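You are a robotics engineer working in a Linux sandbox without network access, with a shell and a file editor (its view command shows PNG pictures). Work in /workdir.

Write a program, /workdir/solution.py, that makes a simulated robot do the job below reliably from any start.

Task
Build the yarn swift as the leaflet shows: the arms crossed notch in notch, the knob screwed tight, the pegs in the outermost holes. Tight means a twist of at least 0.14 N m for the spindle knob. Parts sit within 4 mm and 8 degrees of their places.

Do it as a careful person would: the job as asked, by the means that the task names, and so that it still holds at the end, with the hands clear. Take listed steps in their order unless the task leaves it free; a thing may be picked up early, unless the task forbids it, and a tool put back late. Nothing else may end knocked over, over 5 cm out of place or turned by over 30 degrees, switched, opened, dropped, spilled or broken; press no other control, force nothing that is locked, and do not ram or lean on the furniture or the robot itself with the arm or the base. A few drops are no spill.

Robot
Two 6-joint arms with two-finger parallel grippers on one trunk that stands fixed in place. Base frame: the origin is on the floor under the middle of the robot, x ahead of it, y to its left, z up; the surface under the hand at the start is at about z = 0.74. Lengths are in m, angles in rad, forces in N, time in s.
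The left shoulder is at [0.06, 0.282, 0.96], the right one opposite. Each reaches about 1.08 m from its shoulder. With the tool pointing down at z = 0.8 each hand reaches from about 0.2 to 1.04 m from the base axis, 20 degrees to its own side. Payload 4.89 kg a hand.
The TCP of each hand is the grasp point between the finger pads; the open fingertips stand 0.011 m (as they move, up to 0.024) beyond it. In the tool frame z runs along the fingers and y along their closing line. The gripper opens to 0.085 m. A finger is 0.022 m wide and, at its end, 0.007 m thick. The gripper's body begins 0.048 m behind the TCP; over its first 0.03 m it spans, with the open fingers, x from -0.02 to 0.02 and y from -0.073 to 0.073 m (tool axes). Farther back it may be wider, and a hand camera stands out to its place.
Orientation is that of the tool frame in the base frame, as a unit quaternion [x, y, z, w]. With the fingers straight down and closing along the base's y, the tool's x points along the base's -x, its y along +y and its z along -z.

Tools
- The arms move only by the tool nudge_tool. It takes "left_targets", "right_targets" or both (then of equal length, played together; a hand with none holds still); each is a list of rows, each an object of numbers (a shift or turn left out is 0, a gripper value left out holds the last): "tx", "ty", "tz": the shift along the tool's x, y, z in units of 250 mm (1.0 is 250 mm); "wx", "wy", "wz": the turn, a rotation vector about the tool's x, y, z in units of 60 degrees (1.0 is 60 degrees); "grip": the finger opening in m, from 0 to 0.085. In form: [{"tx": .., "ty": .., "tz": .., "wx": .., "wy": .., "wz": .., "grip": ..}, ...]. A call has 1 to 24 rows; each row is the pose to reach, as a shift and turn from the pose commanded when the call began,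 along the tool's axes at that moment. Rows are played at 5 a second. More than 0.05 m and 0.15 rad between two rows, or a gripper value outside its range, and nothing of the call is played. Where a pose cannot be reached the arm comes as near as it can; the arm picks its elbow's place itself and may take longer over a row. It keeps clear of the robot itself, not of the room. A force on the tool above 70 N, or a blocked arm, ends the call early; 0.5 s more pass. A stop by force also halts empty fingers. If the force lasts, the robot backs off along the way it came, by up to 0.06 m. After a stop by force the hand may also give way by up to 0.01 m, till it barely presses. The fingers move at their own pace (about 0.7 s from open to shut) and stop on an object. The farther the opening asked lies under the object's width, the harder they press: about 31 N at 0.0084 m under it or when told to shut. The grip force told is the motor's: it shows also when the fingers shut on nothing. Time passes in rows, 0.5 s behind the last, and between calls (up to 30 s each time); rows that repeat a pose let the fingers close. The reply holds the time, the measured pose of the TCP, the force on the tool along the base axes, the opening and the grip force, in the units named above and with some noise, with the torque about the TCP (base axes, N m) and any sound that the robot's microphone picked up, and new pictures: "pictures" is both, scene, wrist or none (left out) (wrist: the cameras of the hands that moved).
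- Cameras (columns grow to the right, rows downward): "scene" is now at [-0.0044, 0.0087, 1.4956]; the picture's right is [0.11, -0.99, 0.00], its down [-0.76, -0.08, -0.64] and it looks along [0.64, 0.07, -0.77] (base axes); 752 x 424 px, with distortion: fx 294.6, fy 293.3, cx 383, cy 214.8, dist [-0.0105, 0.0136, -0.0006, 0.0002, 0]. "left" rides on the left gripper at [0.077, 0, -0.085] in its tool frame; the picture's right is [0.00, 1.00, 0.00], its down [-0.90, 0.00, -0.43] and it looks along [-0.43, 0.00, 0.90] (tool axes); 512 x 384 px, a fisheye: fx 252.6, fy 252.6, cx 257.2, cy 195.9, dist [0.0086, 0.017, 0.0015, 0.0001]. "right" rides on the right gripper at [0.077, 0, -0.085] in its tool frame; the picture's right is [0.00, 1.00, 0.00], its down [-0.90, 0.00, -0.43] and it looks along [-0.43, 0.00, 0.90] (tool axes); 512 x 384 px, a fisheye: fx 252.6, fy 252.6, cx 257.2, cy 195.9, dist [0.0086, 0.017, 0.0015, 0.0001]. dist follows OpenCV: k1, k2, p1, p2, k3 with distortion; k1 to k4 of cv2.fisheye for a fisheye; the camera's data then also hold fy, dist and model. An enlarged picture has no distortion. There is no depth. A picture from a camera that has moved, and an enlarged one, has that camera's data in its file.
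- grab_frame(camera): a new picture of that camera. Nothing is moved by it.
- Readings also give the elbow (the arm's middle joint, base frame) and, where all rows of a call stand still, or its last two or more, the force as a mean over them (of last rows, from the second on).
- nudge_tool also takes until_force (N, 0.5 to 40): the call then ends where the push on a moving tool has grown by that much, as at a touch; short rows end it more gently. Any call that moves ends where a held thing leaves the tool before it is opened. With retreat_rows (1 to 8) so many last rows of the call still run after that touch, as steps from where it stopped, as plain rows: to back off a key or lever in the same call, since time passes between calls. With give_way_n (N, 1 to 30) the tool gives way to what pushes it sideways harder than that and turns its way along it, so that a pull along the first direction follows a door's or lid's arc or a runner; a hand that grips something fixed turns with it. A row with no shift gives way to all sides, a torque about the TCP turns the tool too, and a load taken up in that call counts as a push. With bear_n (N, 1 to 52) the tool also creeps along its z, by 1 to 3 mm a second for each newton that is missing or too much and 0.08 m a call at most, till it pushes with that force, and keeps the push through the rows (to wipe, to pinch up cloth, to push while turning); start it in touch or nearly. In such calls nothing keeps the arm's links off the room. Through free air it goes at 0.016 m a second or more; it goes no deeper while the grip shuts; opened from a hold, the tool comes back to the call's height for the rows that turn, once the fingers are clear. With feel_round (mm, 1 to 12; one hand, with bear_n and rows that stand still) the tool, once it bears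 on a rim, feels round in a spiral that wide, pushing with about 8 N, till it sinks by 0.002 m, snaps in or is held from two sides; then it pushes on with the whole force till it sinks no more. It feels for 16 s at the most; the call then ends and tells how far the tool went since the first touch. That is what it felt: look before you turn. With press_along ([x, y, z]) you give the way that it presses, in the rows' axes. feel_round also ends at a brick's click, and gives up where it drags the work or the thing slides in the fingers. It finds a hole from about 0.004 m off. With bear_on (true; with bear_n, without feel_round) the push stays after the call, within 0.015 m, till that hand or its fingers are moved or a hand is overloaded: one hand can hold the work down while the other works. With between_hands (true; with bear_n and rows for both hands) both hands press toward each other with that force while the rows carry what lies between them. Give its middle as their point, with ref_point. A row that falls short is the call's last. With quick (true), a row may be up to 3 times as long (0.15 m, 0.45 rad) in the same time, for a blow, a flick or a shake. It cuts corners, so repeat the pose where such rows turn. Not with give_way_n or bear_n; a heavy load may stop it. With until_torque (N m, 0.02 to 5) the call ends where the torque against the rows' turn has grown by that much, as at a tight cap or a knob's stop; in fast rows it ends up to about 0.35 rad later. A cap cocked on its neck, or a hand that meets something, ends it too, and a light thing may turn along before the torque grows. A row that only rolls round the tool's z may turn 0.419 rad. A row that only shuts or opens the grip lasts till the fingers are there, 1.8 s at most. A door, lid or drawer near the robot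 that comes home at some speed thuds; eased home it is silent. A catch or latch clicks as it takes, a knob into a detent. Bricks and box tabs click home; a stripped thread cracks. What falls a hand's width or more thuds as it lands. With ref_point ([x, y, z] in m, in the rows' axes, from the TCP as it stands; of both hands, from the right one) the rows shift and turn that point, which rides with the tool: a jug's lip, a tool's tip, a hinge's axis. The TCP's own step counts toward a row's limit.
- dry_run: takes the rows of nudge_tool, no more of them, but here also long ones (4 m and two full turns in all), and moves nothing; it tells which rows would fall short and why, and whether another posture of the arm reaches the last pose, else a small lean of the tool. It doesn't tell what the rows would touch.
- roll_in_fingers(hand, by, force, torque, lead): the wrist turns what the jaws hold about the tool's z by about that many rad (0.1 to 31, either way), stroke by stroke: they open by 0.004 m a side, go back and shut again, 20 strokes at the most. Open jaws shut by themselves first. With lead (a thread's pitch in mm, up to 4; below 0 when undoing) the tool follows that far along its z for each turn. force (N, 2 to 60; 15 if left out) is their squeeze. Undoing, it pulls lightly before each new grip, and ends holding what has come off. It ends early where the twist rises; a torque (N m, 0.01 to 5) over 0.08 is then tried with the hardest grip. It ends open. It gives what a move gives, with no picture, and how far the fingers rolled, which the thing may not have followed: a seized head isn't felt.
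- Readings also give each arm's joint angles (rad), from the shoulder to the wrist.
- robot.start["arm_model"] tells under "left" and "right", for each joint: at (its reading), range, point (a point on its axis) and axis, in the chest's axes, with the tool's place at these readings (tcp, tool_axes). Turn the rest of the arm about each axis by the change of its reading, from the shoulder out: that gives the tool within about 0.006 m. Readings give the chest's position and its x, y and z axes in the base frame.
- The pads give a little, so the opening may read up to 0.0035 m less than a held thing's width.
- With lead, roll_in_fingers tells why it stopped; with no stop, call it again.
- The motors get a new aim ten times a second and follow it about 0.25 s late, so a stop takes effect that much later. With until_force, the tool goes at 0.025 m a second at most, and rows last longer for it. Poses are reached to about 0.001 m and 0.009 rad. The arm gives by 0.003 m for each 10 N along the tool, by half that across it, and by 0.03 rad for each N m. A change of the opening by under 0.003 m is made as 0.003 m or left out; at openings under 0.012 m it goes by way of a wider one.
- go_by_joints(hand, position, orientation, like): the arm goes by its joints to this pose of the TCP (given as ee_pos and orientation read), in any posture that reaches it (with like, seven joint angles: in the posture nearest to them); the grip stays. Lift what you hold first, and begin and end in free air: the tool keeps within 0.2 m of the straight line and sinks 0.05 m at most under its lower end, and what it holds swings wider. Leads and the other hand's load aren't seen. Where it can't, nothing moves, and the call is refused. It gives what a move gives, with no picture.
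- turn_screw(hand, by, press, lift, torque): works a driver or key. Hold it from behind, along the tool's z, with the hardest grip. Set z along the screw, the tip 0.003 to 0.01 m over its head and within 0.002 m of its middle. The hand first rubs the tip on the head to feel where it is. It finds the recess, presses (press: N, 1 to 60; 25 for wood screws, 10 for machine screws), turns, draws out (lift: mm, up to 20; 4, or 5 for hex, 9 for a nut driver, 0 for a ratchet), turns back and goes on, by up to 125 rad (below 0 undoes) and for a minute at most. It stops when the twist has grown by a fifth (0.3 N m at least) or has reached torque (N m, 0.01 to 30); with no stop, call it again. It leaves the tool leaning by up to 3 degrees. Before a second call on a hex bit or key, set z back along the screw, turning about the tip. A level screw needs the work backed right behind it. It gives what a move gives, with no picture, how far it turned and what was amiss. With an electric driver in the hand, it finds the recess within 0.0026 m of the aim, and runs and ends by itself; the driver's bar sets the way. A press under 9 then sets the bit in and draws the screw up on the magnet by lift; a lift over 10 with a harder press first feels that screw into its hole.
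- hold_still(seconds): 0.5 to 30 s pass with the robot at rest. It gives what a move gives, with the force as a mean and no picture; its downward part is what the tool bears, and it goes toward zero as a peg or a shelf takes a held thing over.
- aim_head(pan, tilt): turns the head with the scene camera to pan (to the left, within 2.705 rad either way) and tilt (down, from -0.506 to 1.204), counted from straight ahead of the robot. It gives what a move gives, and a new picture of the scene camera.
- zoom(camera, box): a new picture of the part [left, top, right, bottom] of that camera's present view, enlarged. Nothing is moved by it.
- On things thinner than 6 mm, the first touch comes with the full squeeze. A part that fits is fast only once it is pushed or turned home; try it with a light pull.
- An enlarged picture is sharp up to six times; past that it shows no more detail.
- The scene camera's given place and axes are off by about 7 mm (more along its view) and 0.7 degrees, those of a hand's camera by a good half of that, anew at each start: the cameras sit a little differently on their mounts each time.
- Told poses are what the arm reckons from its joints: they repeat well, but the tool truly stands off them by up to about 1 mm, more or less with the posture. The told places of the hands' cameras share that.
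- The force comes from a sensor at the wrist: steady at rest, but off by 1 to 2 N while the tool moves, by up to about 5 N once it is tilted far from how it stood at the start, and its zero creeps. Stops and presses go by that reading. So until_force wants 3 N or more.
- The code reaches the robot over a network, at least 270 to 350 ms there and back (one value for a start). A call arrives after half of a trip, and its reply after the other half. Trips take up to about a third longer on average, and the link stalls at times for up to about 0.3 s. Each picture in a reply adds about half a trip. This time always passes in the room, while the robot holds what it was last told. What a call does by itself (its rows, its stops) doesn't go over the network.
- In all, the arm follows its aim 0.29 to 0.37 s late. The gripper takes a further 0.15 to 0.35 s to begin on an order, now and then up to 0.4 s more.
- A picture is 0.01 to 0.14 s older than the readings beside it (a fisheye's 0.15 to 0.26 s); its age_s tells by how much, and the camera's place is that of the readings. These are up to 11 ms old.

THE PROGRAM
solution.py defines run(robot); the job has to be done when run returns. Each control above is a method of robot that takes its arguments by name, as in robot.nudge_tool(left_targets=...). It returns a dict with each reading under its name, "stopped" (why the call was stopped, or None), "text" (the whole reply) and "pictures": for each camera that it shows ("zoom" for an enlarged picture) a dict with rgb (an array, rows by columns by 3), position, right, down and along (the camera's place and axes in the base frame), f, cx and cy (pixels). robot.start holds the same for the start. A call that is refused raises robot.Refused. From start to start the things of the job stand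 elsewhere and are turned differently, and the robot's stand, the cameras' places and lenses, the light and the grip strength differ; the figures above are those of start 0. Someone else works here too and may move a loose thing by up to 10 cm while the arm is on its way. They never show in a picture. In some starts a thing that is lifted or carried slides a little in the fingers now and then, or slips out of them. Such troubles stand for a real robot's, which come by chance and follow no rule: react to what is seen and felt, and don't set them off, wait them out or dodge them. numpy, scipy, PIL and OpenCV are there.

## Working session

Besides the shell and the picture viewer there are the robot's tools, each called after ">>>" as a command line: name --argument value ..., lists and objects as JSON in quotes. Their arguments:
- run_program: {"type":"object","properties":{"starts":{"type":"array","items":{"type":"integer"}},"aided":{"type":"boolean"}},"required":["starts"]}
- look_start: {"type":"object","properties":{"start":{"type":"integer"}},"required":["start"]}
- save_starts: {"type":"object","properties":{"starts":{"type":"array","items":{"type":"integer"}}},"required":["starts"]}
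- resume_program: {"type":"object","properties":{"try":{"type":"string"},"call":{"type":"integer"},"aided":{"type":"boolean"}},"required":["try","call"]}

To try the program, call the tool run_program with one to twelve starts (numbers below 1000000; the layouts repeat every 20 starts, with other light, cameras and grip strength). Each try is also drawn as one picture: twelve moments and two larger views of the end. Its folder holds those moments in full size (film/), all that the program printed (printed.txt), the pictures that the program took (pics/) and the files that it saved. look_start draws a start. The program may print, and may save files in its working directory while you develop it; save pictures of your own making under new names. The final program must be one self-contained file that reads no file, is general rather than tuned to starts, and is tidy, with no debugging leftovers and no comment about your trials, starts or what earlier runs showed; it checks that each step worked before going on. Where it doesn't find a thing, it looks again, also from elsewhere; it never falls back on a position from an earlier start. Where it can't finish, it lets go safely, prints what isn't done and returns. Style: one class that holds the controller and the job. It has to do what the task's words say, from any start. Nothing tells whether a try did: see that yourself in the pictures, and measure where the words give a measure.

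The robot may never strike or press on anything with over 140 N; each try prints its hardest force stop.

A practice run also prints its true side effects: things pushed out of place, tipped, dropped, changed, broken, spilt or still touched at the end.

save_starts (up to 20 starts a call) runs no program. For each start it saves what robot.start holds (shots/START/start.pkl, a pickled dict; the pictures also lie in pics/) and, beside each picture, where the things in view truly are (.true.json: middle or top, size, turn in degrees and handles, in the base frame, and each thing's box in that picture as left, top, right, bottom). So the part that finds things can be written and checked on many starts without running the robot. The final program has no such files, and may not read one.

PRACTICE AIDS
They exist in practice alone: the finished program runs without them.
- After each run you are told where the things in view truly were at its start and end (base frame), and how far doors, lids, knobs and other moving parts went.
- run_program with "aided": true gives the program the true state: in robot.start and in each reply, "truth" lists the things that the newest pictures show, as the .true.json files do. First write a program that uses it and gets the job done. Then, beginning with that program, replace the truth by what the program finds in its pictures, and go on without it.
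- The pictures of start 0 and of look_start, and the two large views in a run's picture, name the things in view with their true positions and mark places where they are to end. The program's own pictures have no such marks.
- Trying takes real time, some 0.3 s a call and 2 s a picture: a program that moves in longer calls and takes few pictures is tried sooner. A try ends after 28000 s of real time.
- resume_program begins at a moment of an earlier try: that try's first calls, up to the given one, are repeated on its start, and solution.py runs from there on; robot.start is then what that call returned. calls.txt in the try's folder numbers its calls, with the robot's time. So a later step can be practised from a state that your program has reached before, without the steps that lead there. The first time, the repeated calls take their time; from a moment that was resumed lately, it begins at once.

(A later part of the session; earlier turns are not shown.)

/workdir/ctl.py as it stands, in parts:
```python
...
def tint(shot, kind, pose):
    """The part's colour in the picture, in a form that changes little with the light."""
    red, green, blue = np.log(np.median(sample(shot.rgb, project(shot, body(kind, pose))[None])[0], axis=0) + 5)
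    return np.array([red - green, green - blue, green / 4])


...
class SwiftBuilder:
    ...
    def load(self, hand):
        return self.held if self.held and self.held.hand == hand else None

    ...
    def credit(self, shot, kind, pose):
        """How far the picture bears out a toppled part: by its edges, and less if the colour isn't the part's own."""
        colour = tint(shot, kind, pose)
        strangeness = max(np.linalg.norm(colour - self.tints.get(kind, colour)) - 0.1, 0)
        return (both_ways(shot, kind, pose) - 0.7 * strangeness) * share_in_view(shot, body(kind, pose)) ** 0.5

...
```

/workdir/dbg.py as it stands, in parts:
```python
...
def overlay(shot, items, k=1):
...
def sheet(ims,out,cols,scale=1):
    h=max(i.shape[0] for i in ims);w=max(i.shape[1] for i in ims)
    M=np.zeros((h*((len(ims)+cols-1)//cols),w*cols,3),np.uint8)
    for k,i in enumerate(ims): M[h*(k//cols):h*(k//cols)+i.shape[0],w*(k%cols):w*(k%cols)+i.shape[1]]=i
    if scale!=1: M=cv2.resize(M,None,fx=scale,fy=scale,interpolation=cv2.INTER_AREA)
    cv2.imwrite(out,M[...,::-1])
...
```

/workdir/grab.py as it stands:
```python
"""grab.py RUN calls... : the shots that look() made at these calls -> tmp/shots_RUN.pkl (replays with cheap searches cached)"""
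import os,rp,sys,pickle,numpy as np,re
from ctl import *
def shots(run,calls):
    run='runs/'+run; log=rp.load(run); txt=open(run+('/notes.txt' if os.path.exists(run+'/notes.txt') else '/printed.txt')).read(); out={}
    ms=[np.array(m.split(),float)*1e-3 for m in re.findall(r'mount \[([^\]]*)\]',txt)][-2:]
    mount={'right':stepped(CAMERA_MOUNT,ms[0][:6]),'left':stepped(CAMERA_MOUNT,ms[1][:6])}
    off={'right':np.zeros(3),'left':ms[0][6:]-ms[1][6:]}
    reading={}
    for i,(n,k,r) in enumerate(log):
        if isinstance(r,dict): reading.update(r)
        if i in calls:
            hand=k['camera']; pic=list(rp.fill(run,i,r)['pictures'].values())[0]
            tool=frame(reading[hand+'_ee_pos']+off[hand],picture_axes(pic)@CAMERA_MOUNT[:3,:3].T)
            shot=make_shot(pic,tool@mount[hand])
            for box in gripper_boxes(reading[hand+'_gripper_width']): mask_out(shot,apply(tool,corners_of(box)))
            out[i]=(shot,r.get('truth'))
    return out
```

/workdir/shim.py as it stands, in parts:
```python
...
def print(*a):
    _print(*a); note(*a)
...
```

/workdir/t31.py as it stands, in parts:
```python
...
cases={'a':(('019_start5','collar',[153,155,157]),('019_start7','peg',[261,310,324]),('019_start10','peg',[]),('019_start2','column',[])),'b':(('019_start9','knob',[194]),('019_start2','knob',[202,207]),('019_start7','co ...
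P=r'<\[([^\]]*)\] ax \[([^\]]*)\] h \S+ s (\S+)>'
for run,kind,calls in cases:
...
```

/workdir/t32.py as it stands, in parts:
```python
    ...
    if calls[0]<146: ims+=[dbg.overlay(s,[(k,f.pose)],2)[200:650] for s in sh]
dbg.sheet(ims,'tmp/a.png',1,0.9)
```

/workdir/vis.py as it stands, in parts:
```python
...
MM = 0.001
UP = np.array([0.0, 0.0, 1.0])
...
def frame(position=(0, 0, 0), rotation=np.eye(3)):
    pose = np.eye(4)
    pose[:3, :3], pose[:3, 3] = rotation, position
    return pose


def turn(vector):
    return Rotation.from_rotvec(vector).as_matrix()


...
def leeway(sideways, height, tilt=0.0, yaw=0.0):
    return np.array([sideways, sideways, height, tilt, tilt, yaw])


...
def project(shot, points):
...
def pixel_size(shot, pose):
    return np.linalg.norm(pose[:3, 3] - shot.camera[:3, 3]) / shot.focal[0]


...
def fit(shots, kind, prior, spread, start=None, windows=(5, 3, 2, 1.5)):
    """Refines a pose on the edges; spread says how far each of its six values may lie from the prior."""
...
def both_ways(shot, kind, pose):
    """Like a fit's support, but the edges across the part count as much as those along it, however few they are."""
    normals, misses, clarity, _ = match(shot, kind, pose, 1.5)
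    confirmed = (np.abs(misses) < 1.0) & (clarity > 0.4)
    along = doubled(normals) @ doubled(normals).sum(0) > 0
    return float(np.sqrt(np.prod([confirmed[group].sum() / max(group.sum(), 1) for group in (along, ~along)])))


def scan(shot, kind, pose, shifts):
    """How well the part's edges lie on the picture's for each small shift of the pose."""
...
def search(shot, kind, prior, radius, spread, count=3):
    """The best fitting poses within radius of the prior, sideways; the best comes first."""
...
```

```bash
cd /workdir && cat > t34.py <<'E'
import grab,time,sys,rp,re,dbg,pickle
from ctl import *
np.set_printoptions(precision=0,suppress=True)
P=r'<\[([^\]]*)\] ax \[([^\]]*)\] h \S+ s (\S+)>'
ims=[];keep=[]
for s in (0,11,14,16):
    run='021_start%d'%s; txt=open('runs/'+run+'/notes.txt').read(); log=rp.load('runs/'+run)
    c0=int(re.search(r'#(\d+) DROP peg',txt)[1])
    calls=[i for i in range(c0,len(log)) if log[i][0]=='zoom']
    m=[m for m in re.finditer(r'#(\d+)   checked peg '+P,txt) if float(m[4])>0.7][-1]
    S=grab.shots(run,calls+[int(m[1])]); ref=tint(S[int(m[1])][0],'peg',frame(np.array(m[2].split(),float)*1e-3))
    b=SwiftBuilder.__new__(SwiftBuilder); b.tints={'peg':ref}; n=0
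    for c in calls:
        shot,truth=S[c]; t=[t for t in truth if t['name']=='swift peg' and t['tilt']>8]
        if not t: continue
        mid=np.array(t[0]['centre']); px=project(shot,mid); tilt=np.radians(t[0]['tilt'])
        if not (40<px[0]<shot.rgb.shape[1]-40 and 40<px[1]<shot.rgb.shape[0]-40): continue
        best=None
        for yaw in np.arange(0,6.28,0.06):
            R=turn(yaw*UP)@turn([tilt,0,0]); p=frame(mid-R@[0,0,0.044],R)
            sc=scan(shot._replace(field=shot.field*shot.free[...,None]),'peg',p,np.stack(np.meshgrid(*[np.arange(-2,2.1,0.5)*MM]*2,[0]),-1).reshape(-1,3)).max()
            if best is None or sc>best[0]: best=(sc,p)
        f=fit([shot],'peg',best[1],leeway(0.002,0.002,0.02,0.03))
        print(run,c,mid*1e3,t[0]['tilt'],'pix %.2f'%(pixel_size(shot,f.pose)*1e3),'scan %.2f support %.2f both %.2f credit %.2f tint %.2f'%(best[0],f.support,both_ways(shot,'peg',f.pose),b.credit(shot,'peg',f.pose),np.linalg.norm(tint(shot,'peg',f.pose)-ref)))
        keep.append((run,c,tuple(shot),f.pose,ref))
        n+=1
        if n<=4:
            r=int(0.06/pixel_size(shot,f.pose)); k=max(1,round(150/r)); im=dbg.overlay(shot,[('peg',f.pose)],k); x,y=(px*k).astype(int); r*=k
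            im=cv2.resize(np.pad(im,((r,r),(r,r),(0,0)))[y:y+2*r,x:x+2*r],(300,300),interpolation=cv2.INTER_AREA); cv2.putText(im,'%d/%d'%(s,c),(5,18),0,.6,(255,255,0),2); ims.append(im)
dbg.sheet(ims,'tmp/a.png',4); pickle.dump(keep,open('tmp/pegs.pkl','wb'))
E
python3 t34.py
```

```text
021_start0 259 [679. -23. 749.] 94 pix 0.95 scan 0.26 support 0.24 both 0.22 credit 0.22 tint 0.06
021_start0 260 [679. -23. 749.] 94 pix 0.29 scan 0.25 support 0.33 both 0.29 credit 0.25 tint 0.15
021_start0 277 [679. -23. 749.] 94 pix 0.64 scan 0.13 support 0.08 both 0.00 credit -0.16 tint 0.55
021_start0 302 [679. -23. 749.] 94 pix 0.94 scan 0.25 support 0.12 both 0.12 credit 0.11 tint 0.11
021_start0 305 [679. -23. 749.] 94 pix 0.29 scan 0.25 support 0.34 both 0.29 credit 0.26 tint 0.15
021_start0 306 [679. -23. 749.] 94 pix 0.29 scan 0.25 support 0.33 both 0.29 credit 0.26 tint 0.13
021_start0 308 [679. -23. 749.] 94 pix 0.89 scan 0.26 support 0.29 both 0.29 credit 0.28 tint 0.11
021_start0 309 [679. -23. 749.] 94 pix 0.28 scan 0.21 support 0.26 both 0.25 credit 0.24 tint 0.12
021_start0 310 [679. -23. 749.] 94 pix 0.28 scan 0.20 support 0.23 both 0.23 credit 0.22 tint 0.11
021_start0 316 [679. -23. 749.] 94 pix 0.83 scan 0.25 support 0.28 both 0.29 credit 0.29 tint 0.06
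021_start0 317 [679. -23. 749.] 94 pix 0.34 scan 0.36 support 0.40 both 0.39 credit 0.39 tint 0.08
021_start0 318 [679. -23. 749.] 94 pix 0.33 scan 0.32 support 0.35 both 0.34 credit 0.34 tint 0.06
021_start0 320 [679. -23. 749.] 94 pix 0.86 scan 0.30 support 0.36 both 0.36 credit 0.32 tint 0.15
021_start11 306 [535. 178. 749.] 94 pix 0.81 scan 0.52 support 0.50 both 0.49 credit 0.49 tint 0.07
021_start11 307 [535. 178. 749.] 94 pix 0.30 scan 0.51 support 0.57 both 0.55 credit 0.47 tint 0.21
021_start11 309 [535. 178. 749.] 94 pix 0.32 scan 0.53 support 0.58 both 0.56 credit 0.47 tint 0.22
021_start11 311 [535. 178. 749.] 94 pix 0.86 scan 0.42 support 0.59 both 0.53 credit 0.38 tint 0.27
021_start11 314 [535. 178. 749.] 94 pix 0.86 scan 0.40 support 0.42 both 0.42 credit 0.42 tint 0.05
021_start11 315 [535. 178. 749.] 94 pix 0.27 scan 0.53 support 0.63 both 0.57 credit 0.55 tint 0.13
021_start11 319 [535. 178. 749.] 94 pix 0.18 scan 0.62 support 0.69 both 0.66 credit 0.66 tint 0.05
021_start11 329 [538. 181. 748.] 93 pix 0.79 scan 0.39 support 0.40 both 0.41 credit 0.41 tint 0.09
021_start11 331 [538. 181. 748.] 93 pix 0.25 scan 0.42 support 0.60 both 0.55 credit 0.53 tint 0.13
021_start11 333 [538. 181. 748.] 93 pix 0.82 scan 0.47 support 0.58 both 0.58 credit 0.57 tint 0.10
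021_start11 334 [538. 181. 748.] 93 pix 0.32 scan 0.54 support 0.48 both 0.47 credit 0.27 tint 0.30
021_start11 335 [538. 181. 748.] 93 pix 0.29 scan 0.54 support 0.44 both 0.43 credit 0.38 tint 0.17
021_start11 337 [538. 181. 748.] 93 pix 0.32 scan 0.52 support 0.42 both 0.41 credit 0.36 tint 0.17
021_start11 340 [538. 181. 748.] 93 pix 0.88 scan 0.41 support 0.39 both 0.39 credit 0.39 tint 0.05
021_start11 341 [538. 181. 748.] 93 pix 0.28 scan 0.46 support 0.62 both 0.58 credit 0.57 tint 0.11
021_start11 342 [538. 181. 748.] 93 pix 0.29 scan 0.48 support 0.65 both 0.60 credit 0.59 tint 0.12
021_start11 344 [538. 181. 748.] 93 pix 0.87 scan 0.40 support 0.56 both 0.47 credit 0.35 tint 0.27
021_start11 345 [538. 181. 748.] 93 pix 0.38 scan 0.41 support 0.58 both 0.53 credit 0.45 tint 0.21
021_start14 294 [717. 511. 756.] 104 pix 0.83 scan 0.61 support 0.62 both 0.62 credit 0.57 tint 0.17
021_start14 311 [717. 511. 756.] 104 pix 0.84 scan 0.61 support 0.60 both 0.60 credit 0.55 tint 0.17
021_start14 313 [717. 511. 756.] 104 pix 0.27 scan 0.75 support 0.69 both 0.64 credit 0.64 tint 0.10
021_start16 291 [ 587. -284.  769.] 90 pix 0.73 scan 0.55 support 0.49 both 0.48 credit 0.15 tint 0.57
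021_start16 308 [ 587. -284.  769.] 90 pix 0.74 scan 0.52 support 0.49 both 0.50 credit 0.19 tint 0.55
021_start16 346 [ 587. -284.  769.] 90 pix 0.74 scan 0.51 support 0.47 both 0.47 credit 0.15 tint 0.55
021_start16 348 [ 587. -284.  769.] 90 pix 0.73 scan 0.52 support 0.54 both 0.54 credit 0.28 tint 0.48
021_start16 349 [ 587. -284.  769.] 90 pix 0.25 scan 0.55 support 0.35 both 0.34 credit 0.18 tint 0.34
021_start16 351 [ 587. -284.  769.] 90 pix 0.78 scan 0.59 support 0.64 both 0.64 credit 0.37 tint 0.49
021_start16 352 [ 587. -284.  769.] 90 pix 0.39 scan 0.60 support 0.43 both 0.44 credit 0.24 tint 0.37
021_start16 354 [ 587. -284.  769.] 90 pix 0.79 scan 0.51 support 0.61 both 0.58 credit 0.23 tint 0.60
```

View /workdir/tmp/a.png

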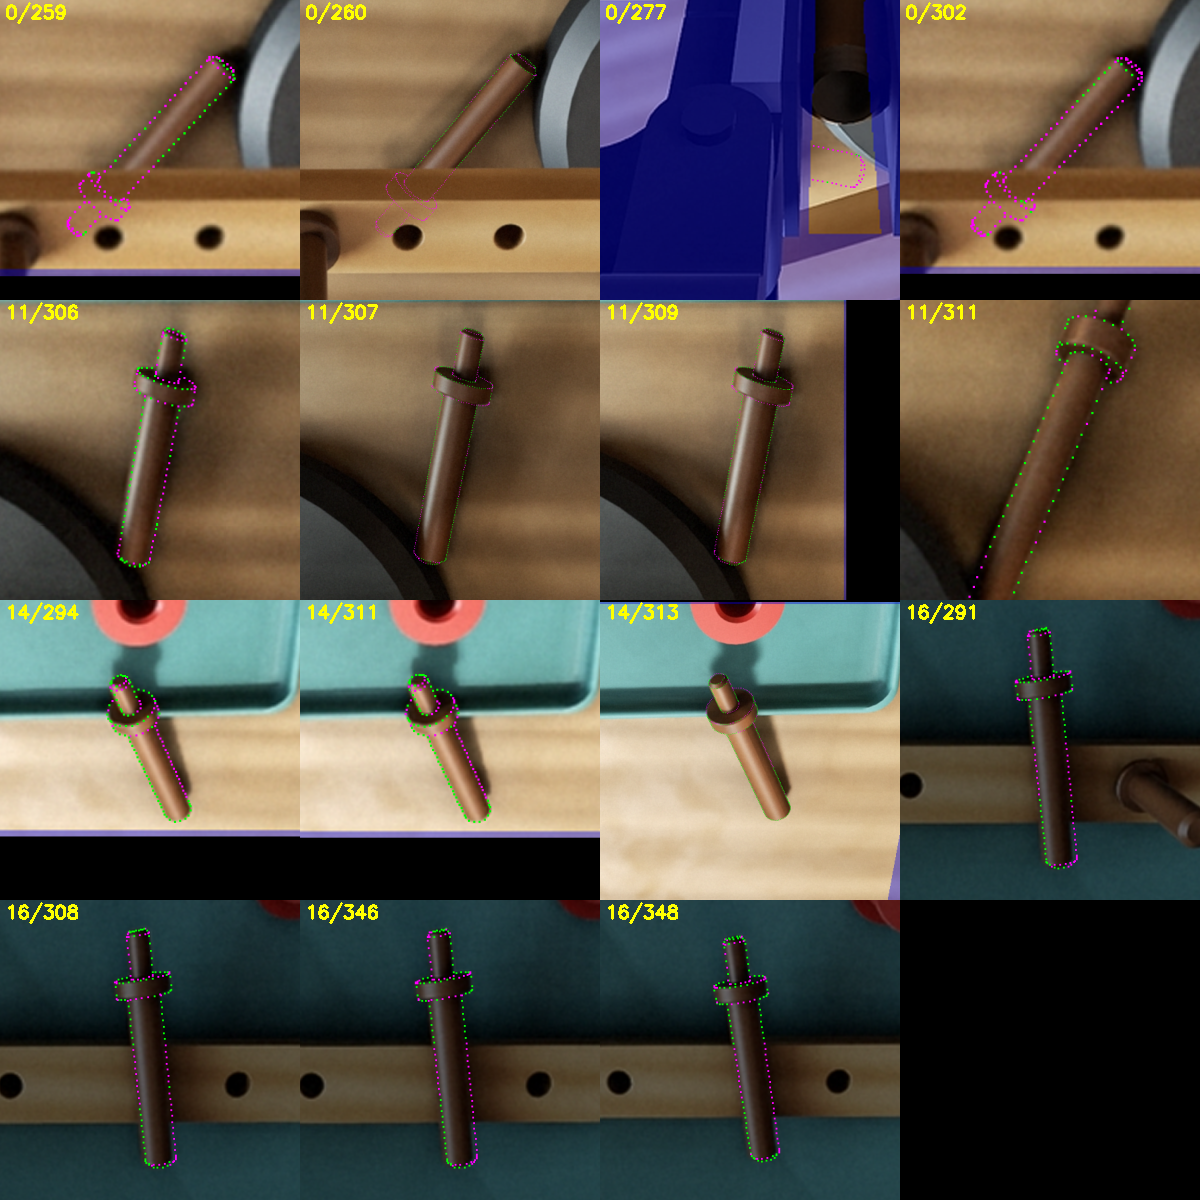

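```bash
cd /workdir; ls; cat build.py; wc -l vis.py ctl.py shim.py
```

```text
__pycache__
arm.py
b1.py
b2.py
build.py
cal1.py
cal2.py
collect.py
ctl.py
dbg.py
devlib.py
grab.py
kin.py
meas.py
meas2.py
mont.py
pc.py
pics
rp.py
runs
shim.py
shots
solution.py
start0
state.py
stress.py
stress2.py
t1.py
t10.py
t11.py
t12.py
t13.py
t14.py
t15.py
t16.py
t17.py
t18.py
t19.py
t2.py
t20.py
t21.py
t22.py
t23.py
t24.py
t25.py
t26.py
t27.py
t28.py
t29.py
t3.py
t30.py
t31.py
t32.py
t33.py
t34.py
t4.py
t5.py
t6.py
t7.py
t8.py
t9.py
tmp
vis.py
x1.py
x2.py
x3.py
import sys,re
v=open('vis.py').read(); c=open('ctl.py').read().split('#BEGIN\n')[1].split('#END')[0]
s=v+'\n\n'+c+open('shim.py').read()
if len(sys.argv)>1: s+=open(sys.argv[1]).read()
open('solution.py','w').write(s)
  329 vis.py
 1101 ctl.py
   44 shim.py
 1474 total
```

```bash
cd /workdir; cat vis.py
```

```text
from collections import namedtuple
from functools import lru_cache, partial
from itertools import combinations, product

import cv2
import numpy as np
from scipy.optimize import least_squares
from scipy.spatial.transform import Rotation

MM = 0.001
UP = np.array([0.0, 0.0, 1.0])

# Half sections of the turned parts: (radius, height) in mm.
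SECTIONS = {
    "foot": [(0, 0), (80, 0), (80, 14), (72, 22), (4, 22), (4, 101), (4, 112.5), (3, 114), (0, 114)],
    "tip": [(0, -13), (4, -13), (4, -1.5), (3, 0), (0, 0)],
    "column": [(6.5, 0), (20, 0), (20, 45), (6.5, 45), (4.5, 43), (4.5, 2)],
    "ring": [(5.5, 0), (24, 0), (24, 8), (5.5, 8), (4.5, 7), (4.5, 1)],
    "collar": [(5.5, 0), (14, 0), (14, 8), (5.5, 8), (4.5, 7), (4.5, 1)],
    "knob": [(5.5, 0), (11, 0), (11, 6), (18, 6), (18, 15), (17, 20), (0, 24), (0, 16), (4, 16), (4, 1.5)],
    "peg": [(0, 0), (3, 0), (4, 1.5), (4, 16), (10, 16), (10, 22), (6, 22), (6, 86), (4, 88), (0, 88)],
    "roller": [(8, 0), (16, 0), (16, 5), (10.5, 5), (10.5, 49), (16, 49), (16, 54), (8, 54), (6.5, 52.5), (6.5, 1.5)],
}
ARM_HALF_LENGTH, ARM_HALF_WIDTH, ARM_HEIGHT, NOTCH_HALF = 0.18, 0.013, 0.018, 0.0134
ARM_HOLES = np.array([-0.165, -0.135, -0.105, 0.105, 0.135, 0.165])
# A short stretch of an arm: the arm, the stretch's origin on it, and how far it reaches either way.
STRETCHES = {"arm end": ("upper arm", np.array([ARM_HOLES[-1], 0, ARM_HEIGHT]), 0.04)}

Shot = namedtuple("Shot", "rgb tensor field free camera focal centre bend")
Sighting = namedtuple("Sighting", "pose support")


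def frame(position=(0, 0, 0), rotation=np.eye(3)):
    pose = np.eye(4)
    pose[:3, :3], pose[:3, 3] = rotation, position
    return pose


def turn(vector):
    return Rotation.from_rotvec(vector).as_matrix()


def apply(pose, points):
    return np.asarray(points) @ pose[:3, :3].T + pose[:3, 3]


def unit(vectors):
    return vectors / np.maximum(np.linalg.norm(vectors, axis=-1, keepdims=True), 1e-12)


def stepped(pose, step):
    """The pose shifted by step[:3] and turned about its own origin by step[3:], in base axes."""
    return frame(pose[:3, 3] + step[:3], turn(step[3:]) @ pose[:3, :3])


def leeway(sideways, height, tilt=0.0, yaw=0.0):
    return np.array([sideways, sideways, height, tilt, tilt, yaw])


def best_of(sightings):
    return max(sightings, key=lambda seen: seen.support)


def project(shot, points):
    local = (points - shot.camera[:3, 3]) @ shot.camera[:3, :3]
    if shot.bend is None:
        scale = 1 / np.maximum(local[..., 2], 1e-3)
    else:
        radius = np.maximum(np.hypot(local[..., 0], local[..., 1]), 1e-9)
        angle = np.arctan2(radius, local[..., 2])
        scale = angle * np.polyval([*shot.bend[::-1], 1], angle ** 2) / radius
    return local[..., :2] * scale[..., None] * shot.focal + shot.centre


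def sample(image, pixels, mode=cv2.INTER_LINEAR):
    """Values of an image at pixel positions of shape (rows, columns, 2); zero outside."""
    return cv2.remap(image, np.ascontiguousarray(pixels, np.float32), None, mode)


def edge_maps(rgb):
    """The colour structure tensor, and the edge direction (doubled angle) weighted by its clarity."""
    lab = cv2.GaussianBlur(cv2.cvtColor(rgb.astype(np.float32) / 255, cv2.COLOR_RGB2Lab), (0, 0), 0.9)
    across, along = (cv2.Scharr(lab, -1, *order, scale=1 / 32) for order in ((1, 0), (0, 1)))
    tensor = np.dstack([(across ** 2).sum(2), (across * along).sum(2), (along ** 2).sum(2)])
    energy = tensor[..., 0] + tensor[..., 2]
    floor = 3 * np.percentile(energy, 40) + 0.5
    field = np.dstack([tensor[..., 0] - tensor[..., 2], 2 * tensor[..., 1]]) / (energy + floor)[..., None]
    return tensor, field.astype(np.float32)


def pixel_size(shot, pose):
    return np.linalg.norm(pose[:3, 3] - shot.camera[:3, 3]) / shot.focal[0]


def shrunk(shot, pose, size):
    """The picture, made smaller if need be so that a pixel at the pose is about this size."""
    factor = int(np.clip(round(size / pixel_size(shot, pose)), 1, 6))
    if factor == 1:
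        return shot
    rgb = cv2.resize(shot.rgb, None, fx=1 / factor, fy=1 / factor, interpolation=cv2.INTER_AREA)
    free = cv2.resize(shot.free, rgb.shape[1::-1], interpolation=cv2.INTER_NEAREST)
    return Shot(rgb, *edge_maps(rgb), free, shot.camera, shot.focal / factor,
                (shot.centre + 0.5) / factor - 0.5, shot.bend)


@lru_cache(None)
def section_mask(kind):
    """The inside of a turned part in tenths of a millimetre, a little shrunk so that grazing rays pass."""
    corners = np.round(np.array(SECTIONS[kind]) * 10 + [0, 300]).astype(np.int32)
    mask = np.zeros(corners.max(0)[::-1] + 10, np.uint8)
    cv2.fillPoly(mask, [corners], 1)
    return cv2.erode(mask, np.ones((5, 5), np.uint8))


def inside(kind, points):
    if kind in SECTIONS:
        place = np.stack([np.hypot(points[..., 0], points[..., 1]), points[..., 2] + 0.03], -1) * 1e4
        return sample(section_mask(kind), place, cv2.INTER_NEAREST) > 0
    x, y, z = np.moveaxis(np.abs(points - [0, 0, ARM_HEIGHT / 2]), -1, 0) + 0.2 * MM
    toward_notch = (points[..., 2] - ARM_HEIGHT / 2) * (1 if kind == "lower arm" else -1)
    notch = (x < NOTCH_HALF + 0.4 * MM) & (toward_notch > -0.2 * MM)
    return (x < ARM_HALF_LENGTH) & (y < ARM_HALF_WIDTH) & (z < ARM_HEIGHT / 2) & ~notch


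def circle(radius, centre, spacing):
    angles = np.linspace(0, 2 * np.pi, int(np.clip(2 * np.pi * radius / spacing, 12, 120)), endpoint=False)
    outward = np.c_[np.cos(angles), np.sin(angles), 0 * angles]
    return centre + radius * outward, np.cross(UP, outward)


def line(start, end, spacing):
    start, end = np.array(start, float), np.array(end, float)
    count = int(np.clip(np.linalg.norm(end - start) / spacing, 1, 120))
    share = (np.arange(count)[:, None] + 0.5) / count
    return start + share * (end - start), np.tile(unit(end - start), (count, 1))


def turned_edges(kind, eye, spacing):
    corners = np.array(SECTIONS[kind]) * MM
    for (r0, z0), (r1, z1) in zip(corners, np.roll(corners, -1, 0)):
        if r0 > 0:
            yield circle(r0, [0, 0, z0], spacing)
        if z1 > z0:
            cosine = (r0 + (r1 - r0) / (z1 - z0) * (eye[2] - z0)) / max(np.hypot(*eye[:2]), 1e-6)
            for side in (-1, 1) if abs(cosine) < 1 else ():
                angle = np.arctan2(eye[1], eye[0]) + side * np.arccos(cosine)
                outward = np.array([np.cos(angle), np.sin(angle), 0])
                yield line(r0 * outward + z0 * UP, r1 * outward + z1 * UP, spacing)


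def arm_edges(kind, spacing):
    flat, notched = (0, ARM_HEIGHT) if kind == "lower arm" else (ARM_HEIGHT, 0)
    half = [(ARM_HALF_LENGTH, flat), (ARM_HALF_LENGTH, notched), (NOTCH_HALF, notched), (NOTCH_HALF, ARM_HEIGHT / 2)]
    side = half + [(-x, z) for x, z in half[::-1]]
    for (x0, z0), (x1, z1) in zip(side, side[1:] + side[:1]):
        yield line((x0, -ARM_HALF_WIDTH, z0), (x0, ARM_HALF_WIDTH, z0), spacing)
        for y in (-ARM_HALF_WIDTH, ARM_HALF_WIDTH):
            yield line((x0, y, z0), (x1, y, z1), 2 * spacing)
    for x in ARM_HOLES:
        for z in (flat, notched):
            yield circle(4.3 * MM, [x, 0, z], spacing / 2)
    for z in (flat, ARM_HEIGHT / 2):
        yield circle(4.8 * MM, [0, 0, z], spacing / 2)


def outline(shot, kind, pose, gap=3.0):
    """Points about gap pixels apart on the part's edges that face the camera, and their tangents (base frame)."""
    spacing = gap * pixel_size(shot, pose)
    kind, origin, reach = STRETCHES.get(kind, (kind, np.zeros(3), np.inf))
    pose = pose @ frame(-origin)
    eye = apply(np.linalg.inv(pose), shot.camera[:3, 3])
    pieces = turned_edges(kind, eye, spacing) if kind in SECTIONS else arm_edges(kind, spacing)
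    points, tangents = (np.vstack(part) for part in zip(*pieces))
    near = np.abs(points[:, 0] - origin[0]) < reach
    points, tangents = points[near], tangents[near]
    march = np.geomspace(0.6 * MM, 0.11, 48)
    seen = ~inside(kind, points[:, None] + march[:, None] * unit(eye - points)[:, None]).any(1)
    return apply(pose, points[seen]), tangents[seen] @ pose[:3, :3].T


def image_edges(shot, points, tangents):
    """Pixels and unit normals of edge points, and which of them lie in the usable part of the picture."""
    pixels = project(shot, points)
    along = unit(project(shot, points + 1e-4 * tangents) - pixels)
    usable = sample(shot.free, pixels[None], cv2.INTER_NEAREST)[0] > 0
    return pixels, np.c_[-along[:, 1], along[:, 0]], usable


def doubled(normals):
    return np.c_[normals[:, 0] ** 2 - normals[:, 1] ** 2, 2 * normals[:, 0] * normals[:, 1]]


def nearest_edges(shot, pixels, normals, window):
    """For each point the offset along its normal to the likeliest edge, and how clear that edge is."""
    offsets = np.arange(-window - 1, window + 1.1, 0.5)
    places = pixels[:, None] + offsets[:, None] * normals[:, None]
    weights = np.c_[normals[:, 0] ** 2, 2 * normals[:, 0] * normals[:, 1], normals[:, 1] ** 2]
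    strength = np.sqrt(np.maximum((sample(shot.tensor, places, cv2.INTER_CUBIC) * weights[:, None]).sum(2), 0))
    clarity = (sample(shot.field, places) * doubled(normals)[:, None]).sum(2)[:, 1:-1]
    before, here, after = strength[:, :-2], strength[:, 1:-1], strength[:, 2:]
    clarity = np.where((here > before) & (here >= after), np.maximum(clarity, 0), 0)
    best = np.arange(len(pixels)), (clarity * here ** 0.3 * np.exp(-0.5 * (offsets[1:-1] / window) ** 2)).argmax(1)
    shift = 0.25 * (after[best] - before[best]) / np.maximum(2 * here[best] - before[best] - after[best], 1e-6)
    return offsets[1:-1][best[1]] + np.clip(shift, -0.25, 0.25), clarity[best]


def match(shot, kind, pose, window):
    """For the part's edge points in view: their normals in the picture, how far off along these the picture's edges
    lie, how clear those are, and how the six values of a step would move the points toward them."""
    points, tangents = outline(shot, kind, pose)
    pixels, normals, usable = image_edges(shot, points, tangents)
    if usable.sum() < 12:
        return np.zeros((0, 2)), np.zeros(0), np.zeros(0), np.zeros((0, 6))
    points, pixels, normals = points[usable], pixels[usable], normals[usable]
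    pull = ((project(shot, points + 1e-5 * np.eye(3)[:, None]) - pixels) * normals).sum(2).T * 1e5
    return normals, *nearest_edges(shot, pixels, normals, window), np.c_[pull, np.cross(points - pose[:3, 3], pull)]


def fit(shots, kind, prior, spread, start=None, windows=(5, 3, 2, 1.5)):
    """Refines a pose on the edges; spread says how far each of its six values may lie from the prior."""
    step = np.zeros(6) if start is None else np.array(start, float)
    stiffness = np.diag(1 / np.maximum(spread, 1e-6) ** 2)
    for window in windows:
        pose, change = stepped(prior, step), np.zeros(6)
        _, misses, clarity, slopes = map(np.concatenate, zip(*(match(shot, kind, pose, window) for shot in shots)))
        if not len(misses):
            return Sighting(pose, 0.0)
        for scale in (window, window / 2, window / 3, window / 4):
            weights = clarity / (1 + ((misses - slopes @ change) / scale) ** 2) ** 2 * min(1, 60 / len(misses))
            change = np.linalg.solve((slopes.T * weights) @ slopes + stiffness,
                                     (slopes.T * weights) @ misses - stiffness @ step)
        step += change
    support = np.mean((np.abs(misses - slopes @ change) < 1.0) & (clarity > 0.4))
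    return Sighting(stepped(prior, step), float(support))


def both_ways(shot, kind, pose):
    """Like a fit's support, but the edges across the part count as much as those along it, however few they are."""
    normals, misses, clarity, _ = match(shot, kind, pose, 1.5)
    confirmed = (np.abs(misses) < 1.0) & (clarity > 0.4)
    along = doubled(normals) @ doubled(normals).sum(0) > 0
    return float(np.sqrt(np.prod([confirmed[group].sum() / max(group.sum(), 1) for group in (along, ~along)])))


def scan(shot, kind, pose, shifts):
    """How well the part's edges lie on the picture's for each small shift of the pose."""
    points, tangents = outline(shot, kind, pose, gap=4.0)
    keep = np.unique(np.linspace(0, len(points) - 1, 110).astype(int))
    pixels, normals, _ = image_edges(shot, points[keep], tangents[keep])
    slopes = (project(shot, points[keep] + MM * np.eye(3)[:, None]) - pixels).reshape(3, -1) / MM
    pixels = (np.float32(shifts) @ np.float32(slopes) + np.float32(pixels).ravel()).reshape(len(shifts), -1, 2)
    usable = sample(shot.free, pixels, cv2.INTER_NEAREST).sum(1)
    response = sample(shot.field, pixels).reshape(len(shifts), -1) @ np.float32(doubled(normals)).ravel()
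    return response / np.maximum(usable, 0.4 * len(keep))


def peaks(shot, kind, prior, radius, count):
    """The sideways shifts of the prior, up to radius, at which the part's edges lie best on the picture's."""
    shot = shot._replace(field=shot.field * shot.free[..., None])
    pitch = 1.5 * pixel_size(shot, prior)
    steps = np.arange(-int(radius / pitch), int(radius / pitch) + 1) * pitch
    scores = np.zeros((len(steps), len(steps)), np.float32)
    cells = np.array_split(np.arange(len(steps)), int(np.ceil(2 * radius / 0.05)))
    for rows in cells:
        for columns in cells:
            shifts = np.stack(np.meshgrid(steps[rows], steps[columns], [0], indexing="ij"), -1).reshape(-1, 3)
            middle = shifts.mean(0)
            scores[np.ix_(rows, columns)] = scan(shot, kind, frame(middle) @ prior,
                                                 shifts - middle).reshape(len(rows), -1)
    tops = np.argwhere(scores == cv2.dilate(scores, np.ones((7, 7), np.uint8)))
    return np.array([[*steps[top], 0] for top in sorted(tops, key=lambda top: -scores[tuple(top)])[:count]])


def search(shot, kind, prior, radius, spread, count=3):
    """The best fitting poses within radius of the prior, sideways; the best comes first."""
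    coarse = shrunk(shot, prior, np.clip(radius / 100, 0.6 * MM, 1.1 * MM))
    factor, found = round(shot.focal[0] / coarse.focal[0]), []
    for shift in peaks(coarse, kind, prior, radius, count):
        seen = fit([coarse], kind, prior, spread, np.r_[shift, 0, 0, 0], (3, 2, 1.5))
        if factor > 1:
            step = np.r_[seen.pose[:3, 3] - prior[:3, 3],
                         Rotation.from_matrix(seen.pose[:3, :3] @ prior[:3, :3].T).as_rotvec()]
            seen = fit([shot], kind, prior, spread, step, (factor + 1, 3, 2, 1.5))
        found.append(seen)
    return sorted(found, key=lambda seen: -seen.support)


def bars(shot, centre):
    """Level frames at the middle of what may be an arm around centre, the likeliest first: seen from above, an arm
    is two long edges with short ones across them at its ends and its notch."""
    half, length, width = 240, 120, 9
    steps = np.arange(-half, half + 1) * ARM_HALF_LENGTH / length
    pixels = project(shot, centre + np.stack(np.meshgrid(steps, steps, [0]), -1)[:, :, 0])
    field = edge_maps(sample(shot.rgb, pixels))[1] * sample(shot.free, pixels, cv2.INTER_NEAREST)[..., None]

    def paired(image, distance, axis):
        return np.minimum(np.roll(image, distance, axis), np.roll(image, -distance, axis))

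    found, play = [], np.ones((1, 19))
    for yaw in np.radians(np.arange(180)):
        across = cv2.warpAffine(field @ np.float32([np.cos(2 * yaw), np.sin(2 * yaw)]),
                                cv2.getRotationMatrix2D((half, half), np.degrees(yaw), 1), field.shape[:2])
        sides, cuts = cv2.dilate(cv2.blur(-across, (2 * length - 10, 1)), np.ones((7, 1))), cv2.blur(across, (1, 11))
        scores = (2 * paired(sides, width, 0) + paired(cv2.dilate(cuts, play), length, 1)
                  + cv2.dilate(paired(cuts, width, 1), play))
        scores = cv2.blur(scores, (9, 5))[length:-length, length:-length]
        for top in np.argwhere((scores == cv2.dilate(scores, np.ones((13, 61)))) & (scores > 1.5)):
            pose = frame(centre, turn(yaw * UP)) @ frame((*steps[top[::-1] + length], 0))
            found.append((scores[tuple(top)], pose))
    return [pose for _, pose in sorted(found, key=lambda scored: -scored[0])]


def fit_arm(shots, rough):
    """The arm whose middle is near the level frame rough, on any of its faces or edges, as the pose of a lower arm."""
    along, toward_eye = rough[:3, 0], unit(shots[0].camera[:3, 3] - rough[:3, 3])
    side = unit(np.cross(toward_eye, along))
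    grid = np.meshgrid(np.arange(-18, 19, 1.5), np.arange(-12, 13, 1.5), np.arange(-24, 25, 4))
    shifts = np.stack(grid, -1).reshape(-1, 3) * MM @ np.array([along, side, toward_eye])
    coarse, found = [shrunk(shot, rough, 1.3 * MM) for shot in shots], []
    for roll in np.radians(np.arange(0, 360, 15)):
        rolled = frame(rotation=turn([roll, 0, 0])) @ frame(-ARM_HEIGHT / 2 * UP)
        poses = [stepped(rough, np.r_[0, 0, 0, pitch * side]) @ rolled for pitch in np.linspace(-0.15, 0.15, 11)]
        scores = np.array([sum(scan(shot, "lower arm", pose, shifts) for shot in coarse) for pose in poses])
        which, shift = np.unravel_index(scores.argmax(), scores.shape)
        pose = frame(shifts[shift]) @ poses[which]
        for pictures in (coarse, shots):
            pose = fit(pictures, "lower arm", pose, leeway(0.005, 0.005, 0.1, 0.05), windows=(3, 2, 1.5)).pose
        found.append(Sighting(pose, np.mean([both_ways(shot, "lower arm", pose) for shot in shots])))
    return best_of(found)
```

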